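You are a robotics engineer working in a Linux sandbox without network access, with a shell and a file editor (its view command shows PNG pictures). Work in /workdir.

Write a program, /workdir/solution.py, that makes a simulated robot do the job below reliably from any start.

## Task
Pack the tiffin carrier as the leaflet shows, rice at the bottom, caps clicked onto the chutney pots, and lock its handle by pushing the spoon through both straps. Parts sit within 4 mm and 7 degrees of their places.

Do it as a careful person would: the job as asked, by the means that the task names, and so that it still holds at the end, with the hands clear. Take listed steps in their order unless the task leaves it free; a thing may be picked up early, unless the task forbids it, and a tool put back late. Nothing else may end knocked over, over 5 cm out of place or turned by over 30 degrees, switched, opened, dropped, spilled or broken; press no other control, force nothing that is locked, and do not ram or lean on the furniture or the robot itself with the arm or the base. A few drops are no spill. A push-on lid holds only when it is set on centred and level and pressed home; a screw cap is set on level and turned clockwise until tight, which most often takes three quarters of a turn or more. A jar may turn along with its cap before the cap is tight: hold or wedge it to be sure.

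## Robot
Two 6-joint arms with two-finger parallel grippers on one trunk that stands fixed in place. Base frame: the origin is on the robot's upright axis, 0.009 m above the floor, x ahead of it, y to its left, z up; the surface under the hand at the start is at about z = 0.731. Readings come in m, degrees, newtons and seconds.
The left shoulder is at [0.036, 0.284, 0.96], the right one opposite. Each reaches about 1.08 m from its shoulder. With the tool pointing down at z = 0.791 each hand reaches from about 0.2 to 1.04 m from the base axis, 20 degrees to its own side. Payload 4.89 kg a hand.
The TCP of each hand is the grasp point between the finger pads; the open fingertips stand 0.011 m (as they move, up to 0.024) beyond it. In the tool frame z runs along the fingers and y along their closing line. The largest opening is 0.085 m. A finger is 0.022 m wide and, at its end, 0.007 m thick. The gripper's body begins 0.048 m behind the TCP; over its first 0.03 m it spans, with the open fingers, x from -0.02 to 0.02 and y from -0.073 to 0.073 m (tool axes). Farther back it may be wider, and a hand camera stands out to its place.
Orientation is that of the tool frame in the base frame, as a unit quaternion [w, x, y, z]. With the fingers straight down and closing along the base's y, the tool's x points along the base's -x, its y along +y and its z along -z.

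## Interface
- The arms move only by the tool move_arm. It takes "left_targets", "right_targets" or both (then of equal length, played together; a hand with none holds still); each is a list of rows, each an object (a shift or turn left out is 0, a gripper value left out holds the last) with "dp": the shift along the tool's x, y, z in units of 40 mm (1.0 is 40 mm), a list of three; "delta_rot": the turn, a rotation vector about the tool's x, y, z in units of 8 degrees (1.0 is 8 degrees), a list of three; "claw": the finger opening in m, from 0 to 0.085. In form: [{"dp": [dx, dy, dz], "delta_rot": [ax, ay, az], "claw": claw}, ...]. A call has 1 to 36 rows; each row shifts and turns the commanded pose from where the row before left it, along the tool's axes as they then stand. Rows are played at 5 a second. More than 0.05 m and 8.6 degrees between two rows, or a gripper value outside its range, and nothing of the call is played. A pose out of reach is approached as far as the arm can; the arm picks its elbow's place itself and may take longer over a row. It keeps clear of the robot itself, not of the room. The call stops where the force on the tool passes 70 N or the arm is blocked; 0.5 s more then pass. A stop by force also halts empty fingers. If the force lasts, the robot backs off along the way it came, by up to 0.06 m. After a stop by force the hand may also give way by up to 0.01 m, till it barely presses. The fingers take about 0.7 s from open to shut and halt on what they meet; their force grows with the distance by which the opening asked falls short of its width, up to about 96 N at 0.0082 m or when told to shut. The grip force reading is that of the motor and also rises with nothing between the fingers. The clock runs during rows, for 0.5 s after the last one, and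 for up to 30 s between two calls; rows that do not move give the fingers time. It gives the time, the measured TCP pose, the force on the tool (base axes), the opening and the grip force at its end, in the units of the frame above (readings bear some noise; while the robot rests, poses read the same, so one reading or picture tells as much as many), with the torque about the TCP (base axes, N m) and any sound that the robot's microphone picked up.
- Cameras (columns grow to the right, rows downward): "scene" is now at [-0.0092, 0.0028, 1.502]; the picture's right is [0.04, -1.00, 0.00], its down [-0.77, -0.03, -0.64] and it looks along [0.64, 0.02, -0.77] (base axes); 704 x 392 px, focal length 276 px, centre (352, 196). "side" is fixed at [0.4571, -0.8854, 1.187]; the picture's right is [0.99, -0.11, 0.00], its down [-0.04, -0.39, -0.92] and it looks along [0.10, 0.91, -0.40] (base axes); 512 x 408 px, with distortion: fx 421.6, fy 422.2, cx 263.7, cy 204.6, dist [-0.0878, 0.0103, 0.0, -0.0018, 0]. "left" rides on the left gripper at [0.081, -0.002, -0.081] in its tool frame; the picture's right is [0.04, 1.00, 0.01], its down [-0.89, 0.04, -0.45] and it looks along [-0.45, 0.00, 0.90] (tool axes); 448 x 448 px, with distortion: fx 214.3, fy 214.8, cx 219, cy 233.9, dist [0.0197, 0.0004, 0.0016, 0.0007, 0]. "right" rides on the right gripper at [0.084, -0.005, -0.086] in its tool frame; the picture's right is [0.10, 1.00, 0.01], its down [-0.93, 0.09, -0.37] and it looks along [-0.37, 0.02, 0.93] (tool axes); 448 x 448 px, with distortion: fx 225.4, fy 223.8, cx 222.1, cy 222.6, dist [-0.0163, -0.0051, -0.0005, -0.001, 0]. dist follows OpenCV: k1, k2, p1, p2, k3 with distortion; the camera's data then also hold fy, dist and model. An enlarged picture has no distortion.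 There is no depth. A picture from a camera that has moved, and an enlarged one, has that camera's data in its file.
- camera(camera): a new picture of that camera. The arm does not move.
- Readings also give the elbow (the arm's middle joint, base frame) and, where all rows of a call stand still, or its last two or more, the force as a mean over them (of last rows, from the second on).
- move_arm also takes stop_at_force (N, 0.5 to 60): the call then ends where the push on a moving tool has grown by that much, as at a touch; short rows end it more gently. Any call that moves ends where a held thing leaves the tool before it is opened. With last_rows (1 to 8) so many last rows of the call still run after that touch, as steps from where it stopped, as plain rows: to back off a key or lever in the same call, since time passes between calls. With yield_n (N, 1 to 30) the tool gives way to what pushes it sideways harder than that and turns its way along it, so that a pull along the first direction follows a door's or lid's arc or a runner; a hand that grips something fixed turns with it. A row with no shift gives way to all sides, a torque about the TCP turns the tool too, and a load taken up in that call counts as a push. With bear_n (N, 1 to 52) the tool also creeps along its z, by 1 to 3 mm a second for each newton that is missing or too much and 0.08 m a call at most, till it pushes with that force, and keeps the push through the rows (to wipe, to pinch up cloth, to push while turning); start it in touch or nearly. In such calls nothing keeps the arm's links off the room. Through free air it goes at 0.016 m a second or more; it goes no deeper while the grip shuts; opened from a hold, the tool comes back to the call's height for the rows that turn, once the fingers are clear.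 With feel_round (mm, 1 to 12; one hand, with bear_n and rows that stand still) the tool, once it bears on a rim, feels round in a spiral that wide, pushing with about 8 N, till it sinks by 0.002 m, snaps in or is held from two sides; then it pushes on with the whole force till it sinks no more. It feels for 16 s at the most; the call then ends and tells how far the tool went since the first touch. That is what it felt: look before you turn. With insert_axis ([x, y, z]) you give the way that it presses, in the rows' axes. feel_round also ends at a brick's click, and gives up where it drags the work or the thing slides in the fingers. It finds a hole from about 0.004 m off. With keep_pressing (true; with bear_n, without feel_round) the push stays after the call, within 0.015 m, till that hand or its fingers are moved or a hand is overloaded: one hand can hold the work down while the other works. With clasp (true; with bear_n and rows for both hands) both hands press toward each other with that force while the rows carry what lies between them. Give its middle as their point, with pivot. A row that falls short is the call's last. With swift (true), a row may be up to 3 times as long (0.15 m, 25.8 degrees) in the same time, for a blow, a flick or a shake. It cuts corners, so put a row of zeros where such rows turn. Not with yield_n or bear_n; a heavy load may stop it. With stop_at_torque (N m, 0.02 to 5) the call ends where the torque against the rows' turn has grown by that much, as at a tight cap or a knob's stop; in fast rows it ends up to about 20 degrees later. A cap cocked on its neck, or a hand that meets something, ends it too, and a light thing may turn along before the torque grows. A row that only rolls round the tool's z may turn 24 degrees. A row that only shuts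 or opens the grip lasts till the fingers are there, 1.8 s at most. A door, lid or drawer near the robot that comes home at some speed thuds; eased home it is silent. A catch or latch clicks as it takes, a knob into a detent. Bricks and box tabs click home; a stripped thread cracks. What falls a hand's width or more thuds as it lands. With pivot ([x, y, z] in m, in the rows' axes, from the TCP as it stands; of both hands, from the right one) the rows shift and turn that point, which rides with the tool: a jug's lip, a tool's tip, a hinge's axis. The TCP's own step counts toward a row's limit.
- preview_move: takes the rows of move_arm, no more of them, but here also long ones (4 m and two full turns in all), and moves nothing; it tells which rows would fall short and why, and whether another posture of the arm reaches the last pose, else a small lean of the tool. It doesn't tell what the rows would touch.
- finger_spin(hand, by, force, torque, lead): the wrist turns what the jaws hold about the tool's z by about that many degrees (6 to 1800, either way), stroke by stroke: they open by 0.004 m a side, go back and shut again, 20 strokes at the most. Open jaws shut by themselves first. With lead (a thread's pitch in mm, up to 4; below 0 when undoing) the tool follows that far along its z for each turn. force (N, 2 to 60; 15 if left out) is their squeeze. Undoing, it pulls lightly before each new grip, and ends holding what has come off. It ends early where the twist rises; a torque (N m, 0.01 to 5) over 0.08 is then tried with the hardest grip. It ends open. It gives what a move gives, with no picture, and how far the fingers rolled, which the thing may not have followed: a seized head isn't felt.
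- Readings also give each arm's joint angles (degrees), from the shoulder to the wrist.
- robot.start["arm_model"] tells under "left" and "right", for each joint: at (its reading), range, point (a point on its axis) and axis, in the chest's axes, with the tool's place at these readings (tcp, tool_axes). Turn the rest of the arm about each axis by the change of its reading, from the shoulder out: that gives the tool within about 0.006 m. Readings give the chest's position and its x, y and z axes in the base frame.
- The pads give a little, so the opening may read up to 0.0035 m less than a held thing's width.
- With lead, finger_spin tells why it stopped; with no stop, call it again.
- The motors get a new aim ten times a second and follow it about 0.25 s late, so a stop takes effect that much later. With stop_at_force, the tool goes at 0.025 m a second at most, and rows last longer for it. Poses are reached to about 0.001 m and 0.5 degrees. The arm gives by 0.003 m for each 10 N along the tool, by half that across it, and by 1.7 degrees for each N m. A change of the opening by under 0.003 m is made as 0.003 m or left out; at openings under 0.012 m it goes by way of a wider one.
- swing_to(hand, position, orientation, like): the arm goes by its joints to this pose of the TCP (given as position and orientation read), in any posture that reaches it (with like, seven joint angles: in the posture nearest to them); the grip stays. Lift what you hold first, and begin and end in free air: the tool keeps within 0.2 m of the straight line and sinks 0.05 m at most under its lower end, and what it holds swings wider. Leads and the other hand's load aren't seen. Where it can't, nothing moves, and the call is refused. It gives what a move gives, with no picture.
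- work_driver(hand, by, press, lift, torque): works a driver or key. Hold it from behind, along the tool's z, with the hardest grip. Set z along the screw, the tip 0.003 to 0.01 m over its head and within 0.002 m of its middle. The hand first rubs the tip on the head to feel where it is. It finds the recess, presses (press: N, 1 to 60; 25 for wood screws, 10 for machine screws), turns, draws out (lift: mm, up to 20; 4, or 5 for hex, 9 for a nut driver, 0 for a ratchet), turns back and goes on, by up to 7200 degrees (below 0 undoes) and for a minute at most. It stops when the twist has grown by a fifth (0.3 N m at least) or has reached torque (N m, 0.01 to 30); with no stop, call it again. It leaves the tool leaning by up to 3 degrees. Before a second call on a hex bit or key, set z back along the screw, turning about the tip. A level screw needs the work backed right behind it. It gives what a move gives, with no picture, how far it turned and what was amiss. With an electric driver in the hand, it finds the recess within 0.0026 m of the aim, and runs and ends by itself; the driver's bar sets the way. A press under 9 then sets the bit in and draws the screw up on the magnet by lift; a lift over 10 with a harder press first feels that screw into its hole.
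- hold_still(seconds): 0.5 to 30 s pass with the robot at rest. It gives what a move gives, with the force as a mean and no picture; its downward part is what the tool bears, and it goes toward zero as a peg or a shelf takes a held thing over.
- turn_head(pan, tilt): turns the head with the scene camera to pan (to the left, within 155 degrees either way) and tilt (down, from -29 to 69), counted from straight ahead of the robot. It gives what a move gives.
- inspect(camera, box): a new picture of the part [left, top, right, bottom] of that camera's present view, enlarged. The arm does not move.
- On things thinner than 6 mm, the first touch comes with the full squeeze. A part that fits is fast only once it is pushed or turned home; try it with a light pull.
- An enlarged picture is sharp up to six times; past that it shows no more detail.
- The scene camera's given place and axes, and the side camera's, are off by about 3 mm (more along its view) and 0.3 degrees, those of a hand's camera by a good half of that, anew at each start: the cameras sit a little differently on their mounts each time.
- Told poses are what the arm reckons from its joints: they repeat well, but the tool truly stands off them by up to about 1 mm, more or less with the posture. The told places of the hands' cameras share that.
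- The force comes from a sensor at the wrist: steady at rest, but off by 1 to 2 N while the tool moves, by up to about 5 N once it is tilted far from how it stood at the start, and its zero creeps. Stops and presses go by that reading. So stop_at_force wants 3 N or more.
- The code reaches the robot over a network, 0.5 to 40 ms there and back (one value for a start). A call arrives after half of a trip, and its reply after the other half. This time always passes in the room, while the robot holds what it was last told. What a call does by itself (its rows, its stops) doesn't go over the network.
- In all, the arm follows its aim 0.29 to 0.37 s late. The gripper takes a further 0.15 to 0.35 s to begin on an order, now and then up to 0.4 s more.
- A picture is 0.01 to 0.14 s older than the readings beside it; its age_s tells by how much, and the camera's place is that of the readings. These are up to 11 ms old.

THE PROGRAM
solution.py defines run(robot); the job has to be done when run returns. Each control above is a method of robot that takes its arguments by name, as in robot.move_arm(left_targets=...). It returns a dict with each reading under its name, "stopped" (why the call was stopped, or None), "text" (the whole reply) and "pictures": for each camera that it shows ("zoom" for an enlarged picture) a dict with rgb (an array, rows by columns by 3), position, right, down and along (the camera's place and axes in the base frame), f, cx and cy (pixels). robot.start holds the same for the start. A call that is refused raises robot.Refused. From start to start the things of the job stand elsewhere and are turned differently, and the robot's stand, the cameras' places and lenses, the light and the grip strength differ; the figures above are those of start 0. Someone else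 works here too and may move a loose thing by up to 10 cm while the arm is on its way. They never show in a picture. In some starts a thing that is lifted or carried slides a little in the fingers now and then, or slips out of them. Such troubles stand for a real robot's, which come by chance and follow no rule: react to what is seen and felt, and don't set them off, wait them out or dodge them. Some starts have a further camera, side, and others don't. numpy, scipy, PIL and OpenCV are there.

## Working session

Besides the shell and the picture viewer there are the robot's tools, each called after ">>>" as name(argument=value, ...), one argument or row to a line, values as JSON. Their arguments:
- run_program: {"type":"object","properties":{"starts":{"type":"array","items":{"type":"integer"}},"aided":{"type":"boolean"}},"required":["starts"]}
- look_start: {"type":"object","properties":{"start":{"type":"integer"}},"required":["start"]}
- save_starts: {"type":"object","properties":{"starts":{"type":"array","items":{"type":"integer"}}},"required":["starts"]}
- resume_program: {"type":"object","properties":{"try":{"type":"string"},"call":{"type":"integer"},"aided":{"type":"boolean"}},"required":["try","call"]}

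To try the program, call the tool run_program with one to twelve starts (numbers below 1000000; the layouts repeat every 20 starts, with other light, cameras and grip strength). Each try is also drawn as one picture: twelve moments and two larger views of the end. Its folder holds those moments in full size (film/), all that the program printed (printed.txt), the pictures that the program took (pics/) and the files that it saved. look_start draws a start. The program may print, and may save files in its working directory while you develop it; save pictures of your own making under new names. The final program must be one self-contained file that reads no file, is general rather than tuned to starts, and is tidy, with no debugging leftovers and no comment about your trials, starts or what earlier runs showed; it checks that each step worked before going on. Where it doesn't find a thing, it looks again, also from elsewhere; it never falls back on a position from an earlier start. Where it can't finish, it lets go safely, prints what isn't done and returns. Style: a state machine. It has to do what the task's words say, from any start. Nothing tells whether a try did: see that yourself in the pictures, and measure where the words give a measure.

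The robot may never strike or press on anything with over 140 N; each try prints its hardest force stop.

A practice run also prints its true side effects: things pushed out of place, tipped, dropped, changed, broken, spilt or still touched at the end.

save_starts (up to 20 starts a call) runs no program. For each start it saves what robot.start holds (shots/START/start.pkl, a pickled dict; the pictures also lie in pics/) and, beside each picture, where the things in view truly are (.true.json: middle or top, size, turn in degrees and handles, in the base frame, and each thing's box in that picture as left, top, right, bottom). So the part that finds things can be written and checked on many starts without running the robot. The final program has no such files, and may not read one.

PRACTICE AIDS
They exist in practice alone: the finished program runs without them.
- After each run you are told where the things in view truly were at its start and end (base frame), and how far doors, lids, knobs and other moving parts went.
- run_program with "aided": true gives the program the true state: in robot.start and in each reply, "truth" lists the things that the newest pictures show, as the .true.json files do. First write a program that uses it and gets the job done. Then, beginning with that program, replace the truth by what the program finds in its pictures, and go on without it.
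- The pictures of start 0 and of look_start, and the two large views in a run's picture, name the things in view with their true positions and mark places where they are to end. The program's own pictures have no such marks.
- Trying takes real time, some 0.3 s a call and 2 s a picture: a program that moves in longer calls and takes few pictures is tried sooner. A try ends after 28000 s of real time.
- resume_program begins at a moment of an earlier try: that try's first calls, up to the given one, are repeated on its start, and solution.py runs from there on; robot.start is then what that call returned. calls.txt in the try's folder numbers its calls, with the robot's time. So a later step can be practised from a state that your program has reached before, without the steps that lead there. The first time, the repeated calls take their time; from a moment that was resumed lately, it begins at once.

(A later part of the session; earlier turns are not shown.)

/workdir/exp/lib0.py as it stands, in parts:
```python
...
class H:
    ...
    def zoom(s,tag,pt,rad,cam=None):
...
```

>>> run_program(
  starts=[272,273,274,275,276,277,278,279,292,294,297,299],
)

```text
start 272: the program ran to its end; ended at 1216 s after 644 calls; force stops 0; side effects: none; picture: runs/074_start272/film.png
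truly, at the start (base frame, m): lemon rice tin middle [0.503, -0.169, 0.78], turned -46.0 degrees; quartered tiffin tin middle [0.661, 0.253, 0.78], turned -80.0 degrees; green lined tiffin tin middle [0.467, 0.246, 0.78], turned -10.0 degrees; small idli middle [0.601, 0.443, 0.759], turned -95.0 degrees; small idli middle [0.57, 0.378, 0.767], turned 21.0 degrees; small idli middle [0.382, 0.394, 0.762], turned 56.0 degrees; small idli middle [0.671, 0.415, 0.767], turned -115.0 degrees; chutney pot middle [0.456, -0.313, 0.77], turned -92.0 degrees; laddu middle [0.562, 0.161, 0.772], turned 59.0 degrees; chutney pot middle [0.665, -0.322, 0.77], turned -110.0 degrees; laddu middle [0.561, -0.087, 0.772], turned -175.0 degrees; tiffin lid middle [0.664, -0.184, 0.765], turned 86.0 degrees; tiffin carrier handle middle [0.528, 0.025, 0.784], turned 105.0 degrees; long locking spoon middle [0.448, 0.027, 0.769], turned -94.0 degrees; blue pot cap middle [0.539, -0.294, 0.762], turned -7.0 degrees; blue pot cap middle [0.823, -0.208, 0.75], turned 148.0 degrees
truly, at the end (base frame, m): lemon rice tin middle [0.645, 0.037, 0.784], turned -87.0 degrees; quartered tiffin tin middle [0.646, 0.039, 0.829], turned -87.0 degrees; green lined tiffin tin middle [0.645, 0.037, 0.873], turned -87.0 degrees; small idli middle [0.618, 0.011, 0.82], turned 31.0 degrees; small idli middle [0.673, 0.015, 0.82], turned 94.0 degrees; small idli middle [0.62, 0.063, 0.82], turned 8.0 degrees; small idli middle [0.672, 0.069, 0.82], turned -159.0 degrees; chutney pot middle [0.679, 0.039, 0.867], turned -119.0 degrees; laddu middle [0.647, -0.005, 0.87], turned 48.0 degrees; chutney pot middle [0.613, 0.036, 0.867], turned -48.0 degrees; tiffin lid middle [0.646, 0.037, 0.903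], turned 89.0 degrees; tiffin carrier handle middle [0.645, 0.037, 0.941], turned -87.0 degrees; long locking spoon middle [0.647, 0.018, 0.918], turned -87.0 degrees; blue pot cap middle [0.613, 0.036, 0.881], turned 42.0 degrees; blue pot cap middle [0.679, 0.039, 0.881], turned -135.0 degrees
The tiffin carrier is packed and locked.

start 273: the program ran to its end; ended at 1236 s after 655 calls; force stops 0; side effects: none; picture: runs/074_start273/film.png
truly, at the start (base frame, m): lemon rice tin middle [0.476, -0.242, 0.772], turned 23.0 degrees; quartered tiffin tin middle [0.689, 0.145, 0.772], turned -45.0 degrees; green lined tiffin tin middle [0.526, 0.121, 0.772], turned 6.0 degrees; small idli middle [0.462, 0.323, 0.754], turned -170.0 degrees; small idli middle [0.427, -0.356, 0.759], turned -58.0 degrees; small idli middle [0.712, 0.276, 0.759], turned 158.0 degrees; small idli middle [0.622, -0.401, 0.759], turned -95.0 degrees; chutney pot middle [0.563, 0.279, 0.762], turned 102.0 degrees; laddu middle [0.588, 0.014, 0.764], turned 168.0 degrees; chutney pot middle [0.647, 0.264, 0.762], turned -19.0 degrees; laddu middle [0.394, -0.072, 0.753], turned -47.0 degrees; tiffin lid middle [0.626, -0.281, 0.757], turned 0.0 degrees; tiffin carrier handle middle [0.522, -0.067, 0.776], turned 84.0 degrees; long locking spoon middle [0.447, -0.061, 0.761], turned -98.0 degrees; blue pot cap middle [0.491, -0.412, 0.754], turned 99.0 degrees; blue pot cap middle [0.774, -0.375, 0.743], turned 122.0 degrees
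truly, at the end (base frame, m): lemon rice tin middle [0.634, -0.077, 0.775], turned 84.0 degrees; quartered tiffin tin middle [0.634, -0.077, 0.818], turned -96.0 degrees; green lined tiffin tin middle [0.634, -0.076, 0.86], turned -96.0 degrees; small idli middle [0.607, -0.099, 0.809], turned -6.0 degrees; small idli middle [0.661, -0.052, 0.809], turned -108.0 degrees; small idli middle [0.611, -0.048, 0.809], turned -117.0 degrees; small idli middle [0.658, -0.105, 0.809], turned -98.0 degrees; chutney pot middle [0.602, -0.073, 0.855], turned 141.0 degrees; laddu middle [0.637, -0.039, 0.857], turned -53.0 degrees; chutney pot middle [0.665, -0.08, 0.855], turned 94.0 degrees; laddu middle [0.631, -0.114, 0.857], turned 37.0 degrees; tiffin lid middle [0.635, -0.076, 0.888], turned 24.0 degrees; tiffin carrier handle middle [0.634, -0.076, 0.925], turned 84.0 degrees; long locking spoon middle [0.632, -0.094, 0.903], turned -96.0 degrees; blue pot cap middle [0.602, -0.073, 0.867], turned -117.0 degrees; blue pot cap middle [0.665, -0.08, 0.867], turned 176.0 degrees
The tiffin carrier is packed and locked.

start 274: the program ran to its end; ended at 1435 s after 736 calls; force stops 0; side effects: none; picture: runs/074_start274/film.png
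truly, at the start (base frame, m): lemon rice tin middle [0.76, 0.164, 0.776], turned -164.0 degrees; quartered tiffin tin middle [0.532, -0.257, 0.776], turned 9.0 degrees; green lined tiffin tin middle [0.558, 0.177, 0.776], turned -41.0 degrees; small idli middle [0.515, 0.279, 0.762], turned -79.0 degrees; small idli middle [0.642, -0.407, 0.762], turned -31.0 degrees; small idli middle [0.459, -0.363, 0.762], turned 65.0 degrees; small idli middle [0.633, 0.377, 0.757], turned 123.0 degrees; chutney pot middle [0.82, 0.265, 0.765], turned -111.0 degrees; laddu middle [0.667, 0.048, 0.768], turned 74.0 degrees; chutney pot middle [0.652, 0.275, 0.765], turned 46.0 degrees; laddu middle [0.634, -0.155, 0.768], turned 29.0 degrees; tiffin lid middle [0.704, -0.265, 0.76], turned 54.0 degrees; tiffin carrier handle middle [0.582, -0.046, 0.78], turned 95.0 degrees; long locking spoon middle [0.522, -0.022, 0.765], turned -84.0 degrees; blue pot cap middle [0.56, -0.383, 0.757], turned 58.0 degrees; blue pot cap middle [0.833, -0.334, 0.745], turned -119.0 degrees
truly, at the end (base frame, m): lemon rice tin middle [0.712, -0.044, 0.78], turned -98.0 degrees; quartered tiffin tin middle [0.712, -0.045, 0.825], turned 82.0 degrees; green lined tiffin tin middle [0.713, -0.043, 0.871], turned -98.0 degrees; small idli middle [0.735, -0.076, 0.816], turned -67.0 degrees; small idli middle [0.689, -0.013, 0.816], turned 99.0 degrees; small idli middle [0.744, -0.02, 0.816], turned 120.0 degrees; small idli middle [0.681, -0.07, 0.816], turned 35.0 degrees; chutney pot middle [0.745, -0.049, 0.865], turned 1.0 degrees; laddu middle [0.717, -0.003, 0.867], turned -144.0 degrees; chutney pot middle [0.679, -0.04, 0.865], turned -82.0 degrees; laddu middle [0.706, -0.085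, 0.867], turned -70.0 degrees; tiffin lid middle [0.713, -0.044, 0.901], turned 75.0 degrees; tiffin carrier handle middle [0.712, -0.044, 0.94], turned -98.0 degrees; long locking spoon middle [0.709, -0.063, 0.916], turned -98.0 degrees; blue pot cap middle [0.745, -0.049, 0.879], turned 49.0 degrees; blue pot cap middle [0.679, -0.04, 0.879], turned -98.0 degrees
idli 4: it was set aside for a better grip
idli 4: it doesn't sit right
idli 4: it doesn't sit right
idli 4: it doesn't sit right
The tiffin carrier is packed and locked.

start 275: the program ran to its end; ended at 1656 s after 936 calls; force stops 0; side effects: tf lid was dropped, not set down; picture: runs/074_start275/film.png
truly, at the start (base frame, m): lemon rice tin middle [0.712, 0.121, 0.776], turned 134.0 degrees; quartered tiffin tin middle [0.535, 0.107, 0.776], turned -93.0 degrees; green lined tiffin tin middle [0.494, -0.28, 0.776], turned 88.0 degrees; small idli middle [0.661, 0.319, 0.751], turned 3.0 degrees; small idli middle [0.719, 0.232, 0.763], turned 10.0 degrees; small idli middle [0.754, 0.278, 0.763], turned 105.0 degrees; small idli middle [0.831, 0.255, 0.757], turned -138.0 degrees; chutney pot middle [0.446, -0.417, 0.765], turned -25.0 degrees; laddu middle [0.633, 0.04, 0.768], turned 147.0 degrees; chutney pot middle [0.597, -0.431, 0.765], turned 122.0 degrees; laddu middle [0.596, -0.21, 0.768], turned 15.0 degrees; tiffin lid middle [0.692, -0.305, 0.761], turned 71.0 degrees; tiffin carrier handle middle [0.536, -0.087, 0.78], turned 84.0 degrees; long locking spoon middle [0.494, -0.079, 0.765], turned -96.0 degrees; blue pot cap middle [0.533, -0.447, 0.757], turned 152.0 degrees; blue pot cap middle [0.727, -0.418, 0.757], turned 161.0 degrees
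truly, at the end (base frame, m): lemon rice tin middle [0.683, -0.096, 0.779], turned 83.0 degrees; quartered tiffin tin middle [0.682, -0.097, 0.824], turned -97.0 degrees; green lined tiffin tin middle [0.683, -0.096, 0.868], turned 83.0 degrees; small idli middle [0.66, -0.066, 0.815], turned 42.0 degrees; small idli middle [0.704, -0.127, 0.815], turned -104.0 degrees; small idli middle [0.713, -0.073, 0.815], turned 10.0 degrees; small idli middle [0.653, -0.121, 0.815], turned 109.0 degrees; chutney pot middle [0.715, -0.099, 0.863], turned -77.0 degrees; laddu middle [0.688, -0.057, 0.865], turned 157.0 degrees; chutney pot middle [0.651, -0.092, 0.863], turned -170.0 degrees; laddu middle [0.679, -0.136, 0.865], turned -97.0 degrees; tiffin lid middle [0.696, -0.198, 0.813], turned 49.0 degrees; tiffin carrier handle middle [0.536, -0.087, 0.78], turned 84.0 degrees; long locking spoon middle [0.494, -0.079, 0.765], turned -96.0 degrees; blue pot cap middle [0.651, -0.092, 0.876], turned -170.0 degrees; blue pot cap middle [0.715, -0.099, 0.876], turned -176.0 degrees
idli 4: it doesn't sit right
lid: it slipped
lid: it isn't where it was last seen
lid: it is nowhere to be seen
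lid: it is nowhere to be seen
lid: it is nowhere to be seen
lid: it is nowhere to be seen
lid: it is nowhere to be seen
lid: it is nowhere to be seen
lid: it is nowhere to be seen
lid: it is nowhere to be seen
lid: it is nowhere to be seen
lid: it is nowhere to be seen
Not done: lid, handle, spoon

start 276: the program ran to its end; ended at 1234 s after 667 calls; force stops 0; side effects: none; picture: runs/074_start276/film.png
truly, at the start (base frame, m): lemon rice tin middle [0.598, 0.154, 0.782], turned 96.0 degrees; quartered tiffin tin middle [0.454, 0.175, 0.782], turned -102.0 degrees; green lined tiffin tin middle [0.407, -0.196, 0.782], turned -152.0 degrees; small idli middle [0.37, 0.389, 0.759], turned 84.0 degrees; small idli middle [0.545, -0.321, 0.77], turned -139.0 degrees; small idli middle [0.499, 0.387, 0.759], turned 19.0 degrees; small idli middle [0.71, 0.338, 0.759], turned 31.0 degrees; chutney pot middle [0.365, -0.348, 0.772], turned 152.0 degrees; laddu middle [0.498, 0.083, 0.775], turned -101.0 degrees; chutney pot middle [0.565, 0.296, 0.772], turned -98.0 degrees; laddu middle [0.51, -0.104, 0.775], turned -49.0 degrees; tiffin lid middle [0.557, -0.219, 0.768], turned -2.0 degrees; tiffin carrier handle middle [0.441, -0.017, 0.786], turned 87.0 degrees; long locking spoon middle [0.386, -0.01, 0.772], turned -83.0 degrees; blue pot cap middle [0.44, -0.32, 0.765], turned 109.0 degrees; blue pot cap middle [0.696, -0.451, 0.753], turned 55.0 degrees
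truly, at the end (base frame, m): lemon rice tin middle [0.572, -0.018, 0.786], turned 87.0 degrees; quartered tiffin tin middle [0.572, -0.018, 0.829], turned -93.0 degrees; green lined tiffin tin middle [0.571, -0.017, 0.871], turned -93.0 degrees; small idli middle [0.6, 0.008, 0.82], turned 21.0 degrees; small idli middle [0.547, 0.01, 0.82], turned -111.0 degrees; small idli middle [0.595, -0.044, 0.82], turned 62.0 degrees; small idli middle [0.545, -0.042, 0.82], turned 58.0 degrees; chutney pot middle [0.602, -0.018, 0.866], turned -76.0 degrees; laddu middle [0.57, -0.057, 0.868], turned -134.0 degrees; chutney pot middle [0.539, -0.016, 0.866], turned -37.0 degrees; laddu middle [0.574, 0.022, 0.868], turned -21.0 degrees; tiffin lid middle [0.572, -0.018, 0.9], turned -5.0 degrees; tiffin carrier handle middle [0.572, -0.018, 0.936], turned 87.0 degrees; long locking spoon middle [0.57, -0.037, 0.914], turned -92.0 degrees; blue pot cap middle [0.539, -0.016, 0.878], turned 107.0 degrees; blue pot cap middle [0.602, -0.018, 0.878], turned 67.0 degrees
The tiffin carrier is packed and locked.

start 277: the program ran to its end; ended at 1342 s after 683 calls; force stops 0; side effects: none; picture: runs/074_start277/film.png
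truly, at the start (base frame, m): lemon rice tin middle [0.562, -0.203, 0.78], turned -103.0 degrees; quartered tiffin tin middle [0.551, 0.199, 0.78], turned 7.0 degrees; green lined tiffin tin middle [0.736, 0.215, 0.78], turned 95.0 degrees; small idli middle [0.493, 0.316, 0.767], turned -94.0 degrees; small idli middle [0.594, 0.379, 0.767], turned -137.0 degrees; small idli middle [0.679, 0.32, 0.767], turned -89.0 degrees; small idli middle [0.516, -0.333, 0.767], turned 24.0 degrees; chutney pot middle [0.779, 0.32, 0.77], turned -81.0 degrees; laddu middle [0.558, 0.338, 0.773], turned -107.0 degrees; chutney pot middle [0.699, -0.328, 0.77], turned 146.0 degrees; laddu middle [0.462, -0.055, 0.761], turned -91.0 degrees; tiffin lid middle [0.727, -0.227, 0.765], turned 155.0 degrees; tiffin carrier handle middle [0.596, 0.025, 0.785], turned -99.0 degrees; long locking spoon middle [0.531, -0.009, 0.77], turned -79.0 degrees; blue pot cap middle [0.614, -0.316, 0.762], turned 39.0 degrees; blue pot cap middle [0.874, -0.318, 0.75], turned -103.0 degrees
truly, at the end (base frame, m): lemon rice tin middle [0.726, -0.002, 0.784], turned -90.0 degrees; quartered tiffin tin middle [0.727, -0.001, 0.83], turned 91.0 degrees; green lined tiffin tin middle [0.728, 0.001, 0.875], turned 91.0 degrees; small idli middle [0.755, 0.027, 0.821], turned -95.0 degrees; small idli middle [0.699, -0.028, 0.821], turned -108.0 degrees; small idli middle [0.699, 0.027, 0.821], turned -104.0 degrees; small idli middle [0.752, -0.027, 0.821], turned 168.0 degrees; chutney pot middle [0.695, 0.0, 0.869], turned -169.0 degrees; laddu middle [0.727, 0.041, 0.872], turned -92.0 degrees; chutney pot middle [0.761, 0.001, 0.869], turned 72.0 degrees; laddu middle [0.727, -0.04, 0.872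], turned 130.0 degrees; tiffin lid middle [0.728, 0.0, 0.905], turned 171.0 degrees; tiffin carrier handle middle [0.727, -0.001, 0.944], turned -89.0 degrees; long locking spoon middle [0.728, -0.019, 0.921], turned -89.0 degrees; blue pot cap middle [0.695, 0.0, 0.883], turned 115.0 degrees; blue pot cap middle [0.761, 0.001, 0.883], turned -117.0 degrees
laddu 2: it was set aside for a better grip
The tiffin carrier is packed and locked.

start 278: the program ran to its end; ended at 1246 s after 649 calls; force stops 0; side effects: none; picture: runs/074_start278/film.png
truly, at the start (base frame, m): lemon rice tin middle [0.596, 0.262, 0.768], turned -23.0 degrees; quartered tiffin tin middle [0.423, -0.158, 0.768], turned 80.0 degrees; green lined tiffin tin middle [0.418, 0.198, 0.768], turned -70.0 degrees; small idli middle [0.344, 0.43, 0.744], turned -22.0 degrees; small idli middle [0.442, 0.434, 0.744], turned -8.0 degrees; small idli middle [0.396, -0.306, 0.755], turned 29.0 degrees; small idli middle [0.643, 0.409, 0.75], turned -95.0 degrees; chutney pot middle [0.5, 0.385, 0.758], turned -115.0 degrees; laddu middle [0.333, 0.003, 0.749], turned 96.0 degrees; chutney pot middle [0.57, -0.254, 0.758], turned -21.0 degrees; laddu middle [0.567, 0.175, 0.76], turned -76.0 degrees; tiffin lid middle [0.599, -0.16, 0.754], turned -42.0 degrees; tiffin carrier handle middle [0.461, 0.015, 0.772], turned 104.0 degrees; long locking spoon middle [0.391, 0.032, 0.758], turned -72.0 degrees; blue pot cap middle [0.478, -0.296, 0.75], turned -172.0 degrees; blue pot cap middle [0.659, -0.295, 0.75], turned 56.0 degrees
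truly, at the end (base frame, m): lemon rice tin middle [0.567, 0.049, 0.772], turned -86.0 degrees; quartered tiffin tin middle [0.567, 0.049, 0.814], turned 94.0 degrees; green lined tiffin tin middle [0.567, 0.05, 0.857], turned -85.0 degrees; small idli middle [0.595, 0.025, 0.806], turned 26.0 degrees; small idli middle [0.539, 0.072, 0.806], turned -140.0 degrees; small idli middle [0.591, 0.078, 0.806], turned 61.0 degrees; small idli middle [0.544, 0.021, 0.806], turned 162.0 degrees; chutney pot middle [0.535, 0.047, 0.851], turned 130.0 degrees; laddu middle [0.57, 0.011, 0.854], turned -169.0 degrees; chutney pot middle [0.598, 0.052, 0.851], turned 46.0 degrees; laddu middle [0.563, 0.088, 0.854], turned 168.0 degrees; tiffin lid middle [0.566, 0.05, 0.885], turned -21.0 degrees; tiffin carrier handle middle [0.568, 0.049, 0.921], turned 94.0 degrees; long locking spoon middle [0.57, 0.032, 0.899], turned -86.0 degrees; blue pot cap middle [0.535, 0.047, 0.864], turned 177.0 degrees; blue pot cap middle [0.598, 0.052, 0.864], turned 76.0 degrees
lid: it slipped
The tiffin carrier is packed and locked.

start 279: the program ran to its end; ended at 1315 s after 668 calls; force stops 0; side effects: none; picture: runs/074_start279/film.png
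truly, at the start (base frame, m): lemon rice tin middle [0.506, -0.144, 0.783], turned 83.0 degrees; quartered tiffin tin middle [0.447, 0.266, 0.783], turned 52.0 degrees; green lined tiffin tin middle [0.615, 0.315, 0.783], turned 147.0 degrees; small idli middle [0.372, 0.368, 0.77], turned -151.0 degrees; small idli middle [0.45, -0.285, 0.77], turned 121.0 degrees; small idli middle [0.439, 0.482, 0.758], turned -147.0 degrees; small idli middle [0.667, 0.42, 0.77], turned -80.0 degrees; chutney pot middle [0.555, 0.405, 0.773], turned 78.0 degrees; laddu middle [0.538, 0.183, 0.776], turned -35.0 degrees; chutney pot middle [0.636, -0.263, 0.773], turned -4.0 degrees; laddu middle [0.565, -0.04, 0.776], turned 152.0 degrees; tiffin lid middle [0.669, -0.122, 0.768], turned 80.0 degrees; tiffin carrier handle middle [0.515, 0.054, 0.788], turned 102.0 degrees; long locking spoon middle [0.436, 0.057, 0.77], turned 119.0 degrees; blue pot cap middle [0.531, -0.286, 0.765], turned 161.0 degrees; blue pot cap middle [0.728, -0.215, 0.765], turned -21.0 degrees
truly, at the end (base frame, m): lemon rice tin middle [0.628, 0.085, 0.787], turned 96.0 degrees; quartered tiffin tin middle [0.628, 0.086, 0.832], turned 97.0 degrees; green lined tiffin tin middle [0.627, 0.085, 0.877], turned 96.0 degrees; small idli middle [0.656, 0.064, 0.823], turned -106.0 degrees; small idli middle [0.653, 0.117, 0.823], turned 21.0 degrees; small idli middle [0.597, 0.111, 0.823], turned -99.0 degrees; small idli middle [0.604, 0.055, 0.823], turned -73.0 degrees; chutney pot middle [0.659, 0.088, 0.871], turned 129.0 degrees; laddu middle [0.632, 0.044, 0.874], turned -45.0 degrees; chutney pot middle [0.594, 0.08, 0.871], turned 109.0 degrees; laddu middle [0.623, 0.125, 0.874],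 turned 128.0 degrees; tiffin lid middle [0.628, 0.085, 0.907], turned 102.0 degrees; tiffin carrier handle middle [0.627, 0.084, 0.945], turned 96.0 degrees; long locking spoon middle [0.629, 0.066, 0.922], turned -84.0 degrees; blue pot cap middle [0.594, 0.08, 0.885], turned -161.0 degrees; blue pot cap middle [0.659, 0.088, 0.885], turned 16.0 degrees
pot 1: it has moved
The tiffin carrier is packed and locked.

start 292: the program ran to its end; ended at 1359 s after 694 calls; force stops 0; side effects: none; picture: runs/074_start292/film.png
truly, at the start (base frame, m): lemon rice tin middle [0.503, -0.169, 0.78], turned -46.0 degrees; quartered tiffin tin middle [0.661, 0.253, 0.78], turned -80.0 degrees; green lined tiffin tin middle [0.467, 0.246, 0.78], turned -10.0 degrees; small idli middle [0.601, 0.444, 0.759], turned -96.0 degrees; small idli middle [0.57, 0.378, 0.767], turned 21.0 degrees; small idli middle [0.382, 0.393, 0.762], turned 54.0 degrees; small idli middle [0.671, 0.415, 0.767], turned -115.0 degrees; chutney pot middle [0.456, -0.313, 0.77], turned -92.0 degrees; laddu middle [0.562, 0.161, 0.772], turned 59.0 degrees; chutney pot middle [0.665, -0.322, 0.77], turned -110.0 degrees; laddu middle [0.561, -0.087, 0.772], turned -175.0 degrees; tiffin lid middle [0.664, -0.184, 0.765], turned 86.0 degrees; tiffin carrier handle middle [0.528, 0.025, 0.784], turned 105.0 degrees; long locking spoon middle [0.448, 0.027, 0.769], turned -94.0 degrees; blue pot cap middle [0.539, -0.294, 0.762], turned -7.0 degrees; blue pot cap middle [0.823, -0.208, 0.75], turned 148.0 degrees
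truly, at the end (base frame, m): lemon rice tin middle [0.646, 0.039, 0.784], turned -88.0 degrees; quartered tiffin tin middle [0.645, 0.038, 0.829], turned -87.0 degrees; green lined tiffin tin middle [0.645, 0.038, 0.873], turned -88.0 degrees; small idli middle [0.619, 0.009, 0.82], turned 40.0 degrees; small idli middle [0.671, 0.014, 0.82], turned -26.0 degrees; small idli middle [0.618, 0.062, 0.82], turned 35.0 degrees; small idli middle [0.671, 0.066, 0.82], turned 130.0 degrees; chutney pot middle [0.679, 0.039, 0.867], turned -82.0 degrees; laddu middle [0.644, 0.078, 0.87], turned 62.0 degrees; chutney pot middle [0.613, 0.036, 0.867], turned -124.0 degrees; laddu middle [0.647, -0.003, 0.87], turned -24.0 degrees; tiffin lid middle [0.645, 0.037, 0.903], turned 118.0 degrees; tiffin carrier handle middle [0.645, 0.037, 0.941], turned -88.0 degrees; long locking spoon middle [0.646, 0.019, 0.918], turned -87.0 degrees; blue pot cap middle [0.613, 0.036, 0.881], turned 11.0 degrees; blue pot cap middle [0.679, 0.039, 0.881], turned 120.0 degrees
pot 1: it slipped
pot 1: it was set aside for a better grip
The tiffin carrier is packed and locked.

start 294: the program ran to its end; ended at 1357 s after 681 calls; force stops 0; side effects: none; picture: runs/074_start294/film.png
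truly, at the start (base frame, m): lemon rice tin middle [0.76, 0.164, 0.776], turned -164.0 degrees; quartered tiffin tin middle [0.532, -0.257, 0.776], turned 9.0 degrees; green lined tiffin tin middle [0.558, 0.177, 0.776], turned -41.0 degrees; small idli middle [0.515, 0.279, 0.762], turned -79.0 degrees; small idli middle [0.642, -0.407, 0.762], turned -31.0 degrees; small idli middle [0.459, -0.363, 0.762], turned 65.0 degrees; small idli middle [0.633, 0.377, 0.757], turned 123.0 degrees; chutney pot middle [0.82, 0.265, 0.765], turned -111.0 degrees; laddu middle [0.667, 0.048, 0.768], turned 74.0 degrees; chutney pot middle [0.652, 0.275, 0.765], turned 46.0 degrees; laddu middle [0.634, -0.155, 0.768], turned 29.0 degrees; tiffin lid middle [0.704, -0.265, 0.76], turned 54.0 degrees; tiffin carrier handle middle [0.582, -0.046, 0.78], turned 95.0 degrees; long locking spoon middle [0.522, -0.022, 0.765], turned -84.0 degrees; blue pot cap middle [0.56, -0.383, 0.757], turned 58.0 degrees; blue pot cap middle [0.833, -0.334, 0.745], turned -119.0 degrees
truly, at the end (base frame, m): lemon rice tin middle [0.713, -0.041, 0.78], turned -95.0 degrees; quartered tiffin tin middle [0.713, -0.043, 0.825], turned 85.0 degrees; green lined tiffin tin middle [0.713, -0.042, 0.871], turned -95.0 degrees; small idli middle [0.737, -0.07, 0.816], turned -83.0 degrees; small idli middle [0.688, -0.012, 0.816], turned -6.0 degrees; small idli middle [0.744, -0.017, 0.816], turned 136.0 degrees; small idli middle [0.684, -0.067, 0.816], turned -145.0 degrees; chutney pot middle [0.746, -0.046, 0.865], turned 4.0 degrees; laddu middle [0.709, -0.082, 0.867], turned 42.0 degrees; chutney pot middle [0.679, -0.039, 0.865], turned -79.0 degrees; laddu middle [0.717, -0.001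, 0.867], turned 10.0 degrees; tiffin lid middle [0.714, -0.041, 0.901], turned 48.0 degrees; tiffin carrier handle middle [0.712, -0.042, 0.94], turned -95.0 degrees; long locking spoon middle [0.71, -0.06, 0.916], turned -95.0 degrees; blue pot cap middle [0.746, -0.046, 0.878], turned 52.0 degrees; blue pot cap middle [0.679, -0.039, 0.879], turned -94.0 degrees
idli 4: it was set aside for a better grip
The tiffin carrier is packed and locked.

start 297: the program ran to its end; ended at 1348 s after 689 calls; force stops 0; side effects: none; picture: runs/074_start297/film.png
truly, at the start (base frame, m): lemon rice tin middle [0.562, -0.203, 0.78], turned -103.0 degrees; quartered tiffin tin middle [0.551, 0.199, 0.78], turned 7.0 degrees; green lined tiffin tin middle [0.736, 0.215, 0.78], turned 95.0 degrees; small idli middle [0.492, 0.316, 0.767], turned -94.0 degrees; small idli middle [0.594, 0.379, 0.767], turned -137.0 degrees; small idli middle [0.679, 0.32, 0.767], turned -89.0 degrees; small idli middle [0.516, -0.333, 0.767], turned 24.0 degrees; chutney pot middle [0.779, 0.32, 0.77], turned -81.0 degrees; laddu middle [0.558, 0.338, 0.773], turned -107.0 degrees; chutney pot middle [0.699, -0.327, 0.77], turned 146.0 degrees; laddu middle [0.462, -0.054, 0.761], turned -90.0 degrees; tiffin lid middle [0.727, -0.227, 0.765], turned 155.0 degrees; tiffin carrier handle middle [0.596, 0.025, 0.785], turned -99.0 degrees; long locking spoon middle [0.531, -0.009, 0.77], turned -79.0 degrees; blue pot cap middle [0.614, -0.316, 0.762], turned 39.0 degrees; blue pot cap middle [0.874, -0.318, 0.75], turned -103.0 degrees
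truly, at the end (base frame, m): lemon rice tin middle [0.724, -0.002, 0.784], turned -89.0 degrees; quartered tiffin tin middle [0.725, -0.002, 0.83], turned 90.0 degrees; green lined tiffin tin middle [0.725, -0.003, 0.875], turned 91.0 degrees; small idli middle [0.752, -0.029, 0.821], turned 0.0 degrees; small idli middle [0.697, -0.03, 0.821], turned 54.0 degrees; small idli middle [0.753, 0.026, 0.821], turned 178.0 degrees; small idli middle [0.697, 0.025, 0.821], turned -6.0 degrees; chutney pot middle [0.692, -0.004, 0.869], turned -170.0 degrees; laddu middle [0.724, 0.039, 0.872], turned -92.0 degrees; chutney pot middle [0.759, -0.003, 0.869], turned 72.0 degrees; laddu middle [0.726, -0.043, 0.872], turned -84.0 degrees; tiffin lid middle [0.724, -0.002, 0.905], turned 155.0 degrees; tiffin carrier handle middle [0.725, -0.002, 0.944], turned -89.0 degrees; long locking spoon middle [0.724, -0.021, 0.921], turned -90.0 degrees; blue pot cap middle [0.692, -0.004, 0.883], turned 114.0 degrees; blue pot cap middle [0.759, -0.003, 0.883], turned -132.0 degrees
laddu 2: it was set aside for a better grip
The tiffin carrier is packed and locked.

start 299: the program ran to its end; ended at 1346 s after 693 calls; force stops 0; side effects: none; picture: runs/074_start299/film.png
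truly, at the start (base frame, m): lemon rice tin middle [0.506, -0.144, 0.783], turned 83.0 degrees; quartered tiffin tin middle [0.447, 0.266, 0.783], turned 52.0 degrees; green lined tiffin tin middle [0.615, 0.315, 0.783], turned 147.0 degrees; small idli middle [0.372, 0.368, 0.77], turned -151.0 degrees; small idli middle [0.45, -0.285, 0.77], turned 121.0 degrees; small idli middle [0.439, 0.473, 0.764], turned -144.0 degrees; small idli middle [0.667, 0.42, 0.77], turned -80.0 degrees; chutney pot middle [0.555, 0.405, 0.773], turned 78.0 degrees; laddu middle [0.538, 0.183, 0.776], turned -35.0 degrees; chutney pot middle [0.636, -0.263, 0.773], turned -4.0 degrees; laddu middle [0.565, -0.04, 0.776], turned 152.0 degrees; tiffin lid middle [0.669, -0.122, 0.768], turned 80.0 degrees; tiffin carrier handle middle [0.515, 0.054, 0.788], turned 102.0 degrees; long locking spoon middle [0.436, 0.057, 0.77], turned 119.0 degrees; blue pot cap middle [0.531, -0.286, 0.765], turned 161.0 degrees; blue pot cap middle [0.728, -0.215, 0.765], turned -21.0 degrees
truly, at the end (base frame, m): lemon rice tin middle [0.625, 0.084, 0.787], turned 96.0 degrees; quartered tiffin tin middle [0.627, 0.084, 0.832], turned 95.0 degrees; green lined tiffin tin middle [0.627, 0.086, 0.877], turned 95.0 degrees; small idli middle [0.658, 0.059, 0.823], turned -102.0 degrees; small idli middle [0.652, 0.115, 0.823], turned 168.0 degrees; small idli middle [0.601, 0.057, 0.823], turned 26.0 degrees; small idli middle [0.597, 0.109, 0.823], turned 146.0 degrees; chutney pot middle [0.595, 0.083, 0.871], turned 141.0 degrees; laddu middle [0.623, 0.127, 0.874], turned 45.0 degrees; chutney pot middle [0.661, 0.089, 0.871], turned 76.0 degrees; laddu middle [0.631, 0.044, 0.874],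 turned 38.0 degrees; tiffin lid middle [0.628, 0.085, 0.907], turned 100.0 degrees; tiffin carrier handle middle [0.626, 0.085, 0.945], turned 95.0 degrees; long locking spoon middle [0.628, 0.066, 0.922], turned -84.0 degrees; blue pot cap middle [0.661, 0.089, 0.885], turned 171.0 degrees; blue pot cap middle [0.595, 0.083, 0.885], turned 15.0 degrees
idli 2: it doesn't sit right
The tiffin carrier is packed and locked.
```

```bash
cd /workdir && ls runs/074_start275/pics | wc -l && ls runs/074_start275/pics | tail -5 && ls runs/074_start272/pics | tail -60 | grep png | tr '\n' ' '
```

```text
742
990_zoom.png
992_zoom.json
992_zoom.png
995_zoom.json
995_zoom.png
597_zoom.png 600_zoom.png 602_zoom.png 605_zoom.png 611_zoom.png 616_zoom.png 625_zoom.png 627_zoom.png 629_zoom.png 631_zoom.png 634_zoom.png 640_zoom.png 643_zoom.png 645_zoom.png 646_zoom.png 650_zoom.png 658_zoom.png 660_zoom.png 662_zoom.png 664_zoom.png 667_zoom.png 673_zoom.png 676_zoom.png 678_zoom.png 679_zoom.png 682_zoom.png 686_zoom.png 690_zoom.png 698_zoom.png 700_zoom.png 
```

View /workdir/runs/074_start275/film.png

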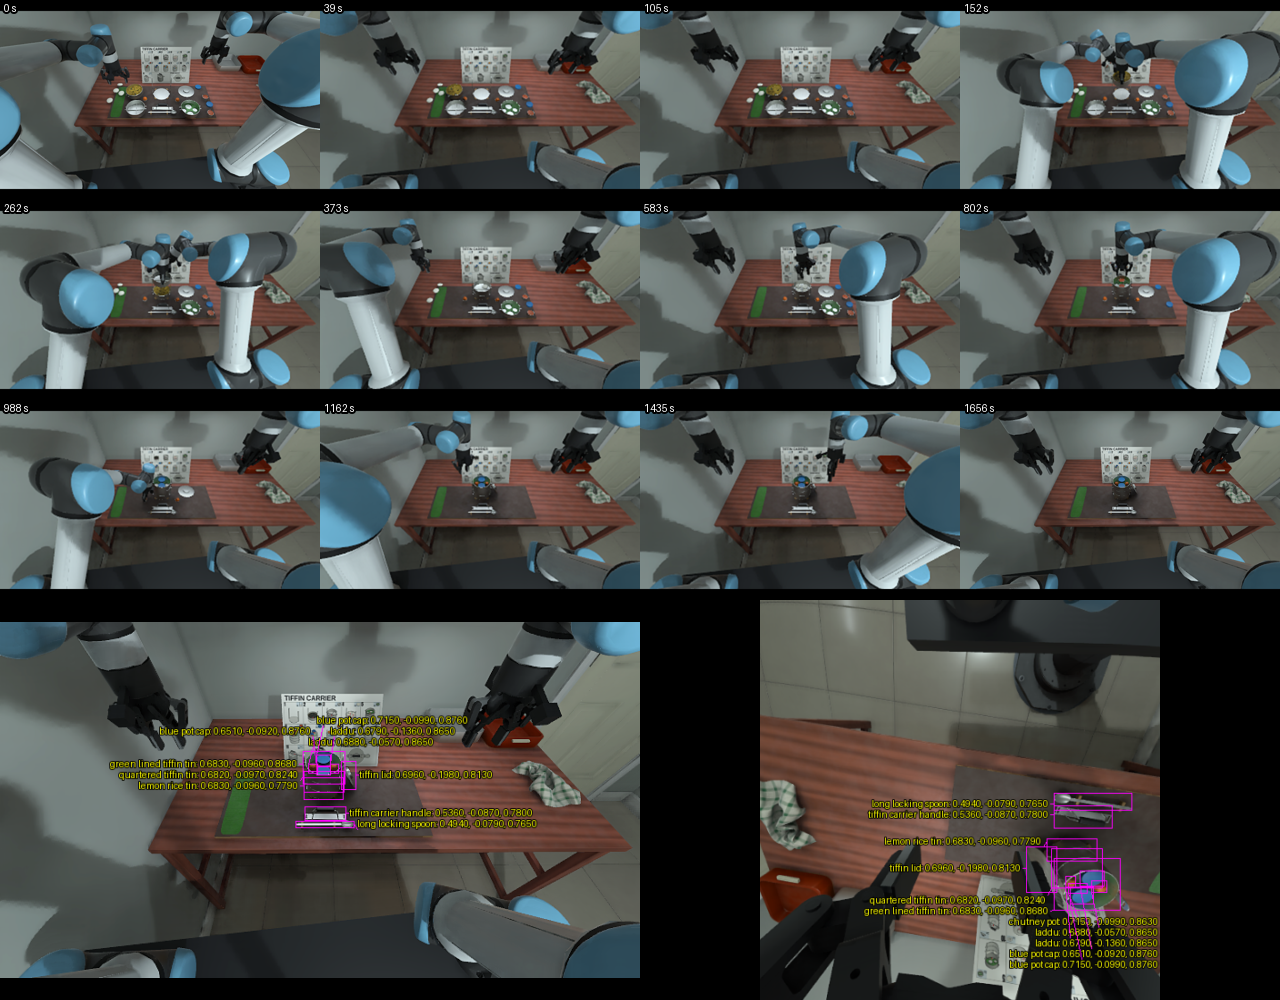

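```bash
cd /workdir && cat src/d_parts.py
```

```text
# ------------------------------------------------------------------------------------------------------- parts

TIN_RADIUS, TIN_HEIGHT, TIN_WALL, TIN_FLOOR, TIN_PITCH = 63.6, 47.0, 1.25, 4.5, 43.0
FRAME_FLOOR, STRAP_AT, STRAP_TOP, SLOT_SILL, HANDLE_SEAT = 3.3, 67.6, 172.6, 155.3, 150.0
BOARD_HEIGHT, DIVIDER_TOP, LINER_TOP, POT_HEIGHT, LID_HEIGHT, BOWL_AT = 11.3, 14.0, 12.5, 27.0, 18.0, 78.0


@dataclass
class Outline:
    """Edge points with their tangents.

    Seen from the eye, the part's own colour lies left of an outer edge (sense 1), right of an inner edge (-1), and
    on either side of an edge of sense 0.
    """
    points: np.ndarray
    tangents: np.ndarray
    sense: np.ndarray

    def __add__(self, other):
        return Outline(np.r_[self.points, other.points], np.r_[self.tangents, other.tangents],
                       np.r_[self.sense, other.sense])

    def __getitem__(self, which):
        return Outline(self.points[which], self.tangents[which], self.sense[which])

    def placed(self, pose, scale=1.0):
        return Outline(pose @ (scale * self.points), self.tangents @ pose.axes.T, self.sense)

    def both_ends(self):
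        return self + self.placed(turn(z=180))

    def inner(self):
        return Outline(self.points, self.tangents, -self.sense)

    def either_side(self):
        return Outline(self.points, self.tangents, 0 * self.sense)


def trace(corners, spacing=2.0, closed=False):
    corners = np.array(corners, float)
    if closed:
        corners = np.r_[corners, corners[:1]]
    sides = np.diff(corners, axis=0)
    marks = np.r_[0, np.cumsum(np.linalg.norm(sides, axis=1))]
    count = int(marks[-1] / spacing) + 1
    along = (np.arange(count) + 0.5) * marks[-1] / count
    side = np.searchsorted(marks, along) - 1
    tangents = unit(sides[side])
    return Outline(corners[side] + tangents * (along - marks[side])[:, None], tangents, np.ones(count))


def flat(corners, z, spacing=2.0, closed=False):
    return trace([(x, y, z) for x, y in corners], spacing, closed)


def ring(radius, z, spacing=2.0):
    return trace(circle(radius, z, 180), spacing, closed=True)


def silhouette(points, eye, spacing=1.5):
    """The outline of the convex solid that the points span."""
    toward = unit(eye - points.mean(axis=0))
    right = unit(np.cross((0, 1, 0), toward))
    seen = (points - eye) @ np.c_[right, np.cross(toward, right)] / ((eye - points) @ toward)[:, None]
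    return trace(points[cv2.convexHull(np.float32(1000 * seen), returnPoints=False)[:, 0]], spacing, closed=True)


def sighted(points, eye, z):
    """Where the lines of sight to some points pass a height."""
    rays = eye - points
    return points[:, :2] + rays[:, :2] * (z - points[:, 2:]) / rays[:, 2:]


def revolved(profile):
    return np.vstack([circle(radius, z, 60) for radius, z in profile])


def rim(radius, wall, z, spacing):
    return ring(radius, z, spacing) + ring(radius - wall, z, spacing).inner()


TIN_RIM = rim(TIN_RADIUS, TIN_WALL, TIN_HEIGHT, 3.5)
LUG_TOP = flat([(65.5, -1.45), (74.3, -1.45), (74.3, 1.45), (65.5, 1.45)], 0, 1.2)
LUG_BODY = lattice((62, 74.3), (-1.45, 1.45), (-9.8, 0))
LUG_PLACES = [turn(z=yaw) @ shift(0, y, TIN_HEIGHT - 9.8) for yaw, y in product((0, 180), (-10.8, 10.8))]


def tin_outline(eye):
    outline = TIN_RIM
    for place in LUG_PLACES:
        sides = silhouette(LUG_BODY, place.inverse() @ eye).either_side()
        lug = (LUG_TOP + sides[(sides.points[:, 2] < -0.5) & (sides.points[:, 0] > 65)]).placed(place)
        outline += lug[apart(sighted(lug.points, eye, TIN_HEIGHT), 0) > TIN_RADIUS + 1]
    return outline


def strap_outline(eye, lowest, spacing):
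    faces = STRAP_AT + np.array([-1.4, 1.4])
    corners = np.r_[lattice(faces, (-8.25, 8.25), (lowest, STRAP_TOP - 7.8)), lattice(faces, (-3.5, 3.5), STRAP_TOP)]
    strap = silhouette(corners, eye, spacing).either_side()
    return strap[strap.points[:, 2] > lowest + 1]


def straps_outline(eye, lowest=SLOT_SILL - 6, spacing=0.8):
    half_turn = turn(z=180)
    return strap_outline(eye, lowest, spacing) + strap_outline(half_turn @ eye, lowest, spacing).placed(half_turn)


def frame_outline(eye):
    floor = ring(61.6, FRAME_FLOOR, 3)
    chock = flat([(64, -9.5), (72, -9.5), (72, 9.5), (64, 9.5)], 5.7)
    chocks = (chock.placed(turn(z=45)) + chock.placed(turn(z=-45))).both_ends()
    return floor[np.abs(floor.points[:, 1]) > 10] + chocks + straps_outline(eye, FRAME_FLOOR, 4)


def leaflet_outline(eye):
    return trace([(40, 209, 50), (0, 209, -8), (0, -209, -8), (40, -209, 50)], 4)


IDLI_BODY = revolved([(14, 0), (19.6, 2.8), (22.1, 6), (22.95, 11.7), (22.4, 13.8), (20.4, 16.1), (16.3, 18.7),
                      (9, 21)])
POT_BODY = revolved([(19, 0)] + [(21.5, z) for z in (2.5, 11, 19, POT_HEIGHT)])
CAP_BODY = revolved([(24.4, 0), (24.4, 9.8), (23.4, 11)])
LADDU_BALL = revolved([(14.4, 11.8), (15.2, 15), (14.8, 18.5), (11.55, 26.5), (7, 30.1), (2, 31.7)])
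LADDU_CUP = revolved([(12, 0), (16, 11.8)])
LADDU_MIDDLE = shift(z=15.5)


def laddu_outline(eye):
    """The ball, down to where it goes out of sight in its paper cup. From above, that is a little within the brim."""
    ball, brim = silhouette(LADDU_BALL, eye), ring(15.4 - max(unit(eye)[2], 0), 11.8, 1.5)
    facing = np.sum((brim.points - LADDU_MIDDLE.p) * (eye - brim.points), axis=1) > 0
    return ball[ball.points[:, 2] > 11.9] + brim[facing]


def pot_outline(eye):
    return rim(21.6, 1.0, POT_HEIGHT, 1.5)


def fallen_pot_outline(eye):
    """Of an upturned pot only the foot shows, as its wall mirrors the board."""
    foot = (ring(19, 0, 1.5) + ring(21.5, -2.5, 1.5)).placed(turn(x=180))
    return foot if unit(eye)[2] < -0.8 else silhouette(POT_BODY, eye)


def lid_outline(eye):
    return ring(64, 5.5, 3) + ring(23, LID_HEIGHT).either_side()


def handle_outline(eye):
    """The plate and its slots, as far as the grip above them doesn't hide them."""
    end = flat([(20, -12.25), (73.6, -12.25), (73.6, 12.25), (20, 12.25)], 4.0)
    slot = flat([(65.35, -9), (69.85, -9), (69.85, 9), (65.35, 9)], 4.0, 1.2, closed=True).inner()
    plate = (end + slot).both_ends()
    return plate[np.any(np.abs(sighted(plate.points, eye, 48)) > (33, 9.5), axis=1)]


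GRIP_BAR = np.vstack([lattice((-x, x), (-y, y), (48.4 - z, 48.4 + z))
                      for x, y, z in ((31, 5, 4), (29, 7.8, 4), (29, 5, 6.8))])


def held_handle_outline(eye):
    return handle_outline(eye).either_side() + silhouette(GRIP_BAR, eye, 1.2).either_side()


def lower_edge(eye, ends, half_width, z):
    """The lower edge of a bar's side, if the eye is far enough to that side to make it out."""
    edge = flat([(x, np.copysign(half_width, eye[1])) for x in ends], z, 3).either_side()
    return edge if abs(eye[1]) > 0.6 * eye[2] else edge[:0]


def seated_handle_outline(eye):
    tips = straps_outline(eye + HANDLE_SEAT * UP, HANDLE_SEAT + 4).placed(shift(z=-HANDLE_SEAT))
    return handle_outline(eye).either_side() + tips + lower_edge(eye, (-73.6, 73.6), 12.25, 0)


def toppled_handle_outline(eye):
    """The plate's edge and the wires that are uppermost when the handle lies on its side."""
    outline = flat([(-74, -2.4), (74, -2.4), (74, 2.4), (-74, 2.4)], 24.5, 3, closed=True)
    for side in (1, -1):
        wire = np.array([(46.2 * side, 4, 21), (43.5 * side, 26.5, 21), (35.5 * side, 40.5, 20)])
        outline += trace(wire + (1.6, 0, 0), 1.2) + trace(wire[::-1] - (1.6, 0, 0), 1.2)
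    return outline


def bowl_outline(inset):
    return trace(circle(1, 5.1, 60) * (20.7 - inset, 14.4 - inset, 1) + (BOWL_AT, 0, 0), 1.2, closed=True)


def spoon_outline(eye):
    stem = flat([(55, 4.25), (-92, 4.25)], 5.3, 3) + flat([(-92, -4.25), (55, -4.25)], 5.3, 3)
    tip = trace([(-92, 4.25, 5.3), (-99, 2, 4.6), (-99, -2, 4.6), (-92, -4.25, 5.3)], 0.4)
    bowl = bowl_outline(0)
    return stem + tip + bowl[bowl.points[:, 0] > 58] + lower_edge(eye, (-90, 55), 4.25, 3)


def disc(radius, z):
    points = lattice(span(-radius, radius), span(-radius, radius), z)
    return np.r_[points[apart(points, 0) < radius], ring(radius, z, 4).points]


def tin_solid(filling):
    rings = [(TIN_RADIUS - TIN_WALL / 2, z) for z in span(5, TIN_HEIGHT, 10)]
    return np.vstack([disc(60, filling)] + [ring(radius, z, 4).points for radius, z in rings] +
                     [lattice((-74, -69, 69, 74), (-12, 12), (28, 37))])


FRAME_SOLID = np.r_[disc(72, 5.7), lattice((-69, -66.2, 66.2, 69), span(-8.25, 8.25), span(0, STRAP_TOP))]
LEAFLET_SOLID = turn(y=-56).moved((-10, 0, -10)) @ lattice(span(0, 320, 10), span(-218, 218, 10), 0)
HANDLE_SOLID = np.vstack([lattice(span(-x, x), (-y, y), z)
                          for x, y, z in ((73.6, 12.3, 5), (46, 12, 18), (39, 10, 32), (31, 8, 44), (31, 8, 55))])
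SPOON_SOLID = spoon_outline(UP).points
RESTS_SOLID = lattice((-79, -73, 31, 37), span(-15, 15), 2)
BOARD_SOLID = lattice(span(-375, 375), span(-95, 224), 0)

PALE, WARM, BLUE = np.array([0.25, 0.3, 0.45]), np.array([0.6, 0.1, -0.7]), np.array([-0.6, 0.0, 0.6])


@dataclass(eq=False)
class Kind:
    """What the parts of one sort have in common."""
    name: str
    outline: callable           # its edges as seen from a point
    solid: np.ndarray           # points on its surface, for keeping clear of it
    radius: float
    level: float                # the height of its outline
    period: int = 0             # the turn after which it looks the same, 0 if it is round
    yaws: range = range(1)      # the turns to try when spotting it
    tint: np.ndarray = field(default_factory=lambda: PALE)
    lie: Pose = None            # of a fallen part: its own frame in that of the outline

    def seen(self, pose, scale, eye):
        return self.outline(pose.inverse() @ eye / scale).placed(pose, scale)

    def fallen(self, lie, **changes):
        return replace(self, solid=lie @ self.solid, lie=lie, **changes)

    def lying(self, lie, yaws):
        """The kind with its outline turned over, to spot it by."""
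        return self.fallen(lie, outline=partial(self.seen, lie, 1), period=360, yaws=yaws)

    @property
    def proper(self):
        """The kind as it is meant to stand."""
        return {kind.name: kind for kind in (POT, CAP, LADDU, LID, HANDLE, SPOON)}.get(self.name, self)

    @property
    def small(self):
        return self.radius < 30

    @property
    def plain(self):
        """The kind without the details that are too small to spot it by."""
        return ANY_TIN if self in TINS else self

    @property
    def light_or_dark(self):
        return replace(self, outline=lambda eye: self.outline(eye).either_side())

    @property
    def on_any_ground(self):
        """The kind as it is sought in front of steel or paper, where a pale part may be the darker one."""
        return self.light_or_dark if self.proper in (IDLI, LID, HANDLE, SPOON) or self in FALLEN_POTS else self


LEAFLET = Kind("leaflet", leaflet_outline, LEAFLET_SOLID, 209, 0, 360, range(-24, 25, 2))
FRAME = Kind("frame", frame_outline, FRAME_SOLID, 72, FRAME_FLOOR, 180, range(60, 121, 3))
STRAPS = Kind("straps", straps_outline, FRAME_SOLID, 72, SLOT_SILL, 180)
ANY_TIN = Kind("tin", lambda eye: TIN_RIM, TIN_RIM.points, 74, TIN_HEIGHT)
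RICE_TIN = Kind("rice tin", tin_outline, tin_solid(32.6), 74, TIN_HEIGHT, 180)
QUARTERED_TIN = Kind("quartered tin", tin_outline, tin_solid(DIVIDER_TOP), 74, TIN_HEIGHT, 180)
GREEN_TIN = Kind("green tin", tin_outline, tin_solid(LINER_TOP), 74, TIN_HEIGHT, 180)
LID = Kind("lid", lid_outline, np.r_[disc(64, 6.5), disc(40, 9.5), disc(23, LID_HEIGHT)], 64, 5.5)
HANDLE = Kind("handle", handle_outline, HANDLE_SOLID, 75, 4, 180, range(0, 180, 4))
SEATED_HANDLE = Kind("seated handle", seated_handle_outline, HANDLE_SOLID, 75, 4, 180, range(0, 180, 4))
HELD_HANDLE = replace(HANDLE, outline=held_handle_outline)
SPOON = Kind("spoon", spoon_outline, np.r_[SPOON_SOLID, RESTS_SOLID], 99, 5, 360, range(0, 360, 3))
CAP = Kind("cap", partial(silhouette, CAP_BODY), CAP_BODY, 24.5, 5.5, tint=BLUE)
POT = Kind("pot", pot_outline, POT_BODY, 21.5, POT_HEIGHT)
IDLI = Kind("idli", partial(silhouette, IDLI_BODY), IDLI_BODY, 23, 10.5)
LADDU = Kind("laddu", laddu_outline, np.r_[LADDU_BALL, LADDU_CUP], 16, 18, tint=WARM)
TINS = RICE_TIN, QUARTERED_TIN, GREEN_TIN
TIERS = *TINS, LID

UPTURNED_CAP = CAP.fallen(turn(x=180).raised(11))
UPTURNED_HANDLE = HANDLE.fallen(turn(x=180).raised(4))
TOPPLED_HANDLE = HANDLE.fallen(turn(x=-92).moved((0, -1.6, 12.4)), outline=toppled_handle_outline, level=22,
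                               period=360, yaws=range(0, 360, 3))
FLAT_SPOON = replace(SPOON, solid=SPOON_SOLID).fallen(Pose())
UPTURNED_SPOON = FLAT_SPOON.fallen(turn(x=180).raised(9))
TIPPED_LADDU = replace(LADDU)
TIPPED_POT = replace(POT, outline=fallen_pot_outline, level=POT_HEIGHT / 2)
ROLLED_POT, UPTURNED_POT = TIPPED_POT.fallen(Pose()), TIPPED_POT.fallen(Pose())
FALLEN_POTS = TIPPED_POT, ROLLED_POT, UPTURNED_POT      # these differ only in how they are gripped
TIPPED = {LADDU: TIPPED_LADDU, POT: TIPPED_POT}         # what one hand can set upright again
SIDES = {
    LADDU: [LADDU.lying(shift(x=-7) @ LADDU_MIDDLE @ turn(y=tilt) @ LADDU_MIDDLE.inverse(), range(0, 360, 15))
            for tilt in (72, 112)],
    POT: [TIPPED_POT.lying(turn(y=tilt).raised(z) @ shift(z=-POT_HEIGHT / 2), range(0, last_yaw, 10))
          for tilt, z, last_yaw in ((90, 21.5, 180), (-90, 21.5, 180), (180, POT_HEIGHT / 2, 1))],
}
CAP_HOLLOW = replace(CAP, outline=lambda eye: ring(22.5, 11).inner(), tint=PALE)
SPOON_HOLLOW = replace(SPOON, outline=lambda eye: bowl_outline(1.6).inner())
```

```bash
cd /workdir && python - <<'E'
import glob,json,cv2,numpy as np
fs=sorted(glob.glob('runs/074_start272/pics/*zoom.png'),key=lambda f:int(f.split('/')[-1].split('_')[0]))
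sel=[f for f in fs if 580<int(f.split('/')[-1].split('_')[0])<603]
ims=[cv2.resize(cv2.imread(f),(300,300)) for f in sel]
print(sel)
cv2.imwrite('tmp/a.png',np.hstack(ims))
E
```

```text
['runs/074_start272/pics/581_zoom.png', 'runs/074_start272/pics/582_zoom.png', 'runs/074_start272/pics/586_zoom.png', 'runs/074_start272/pics/595_zoom.png', 'runs/074_start272/pics/597_zoom.png', 'runs/074_start272/pics/600_zoom.png', 'runs/074_start272/pics/602_zoom.png']
```

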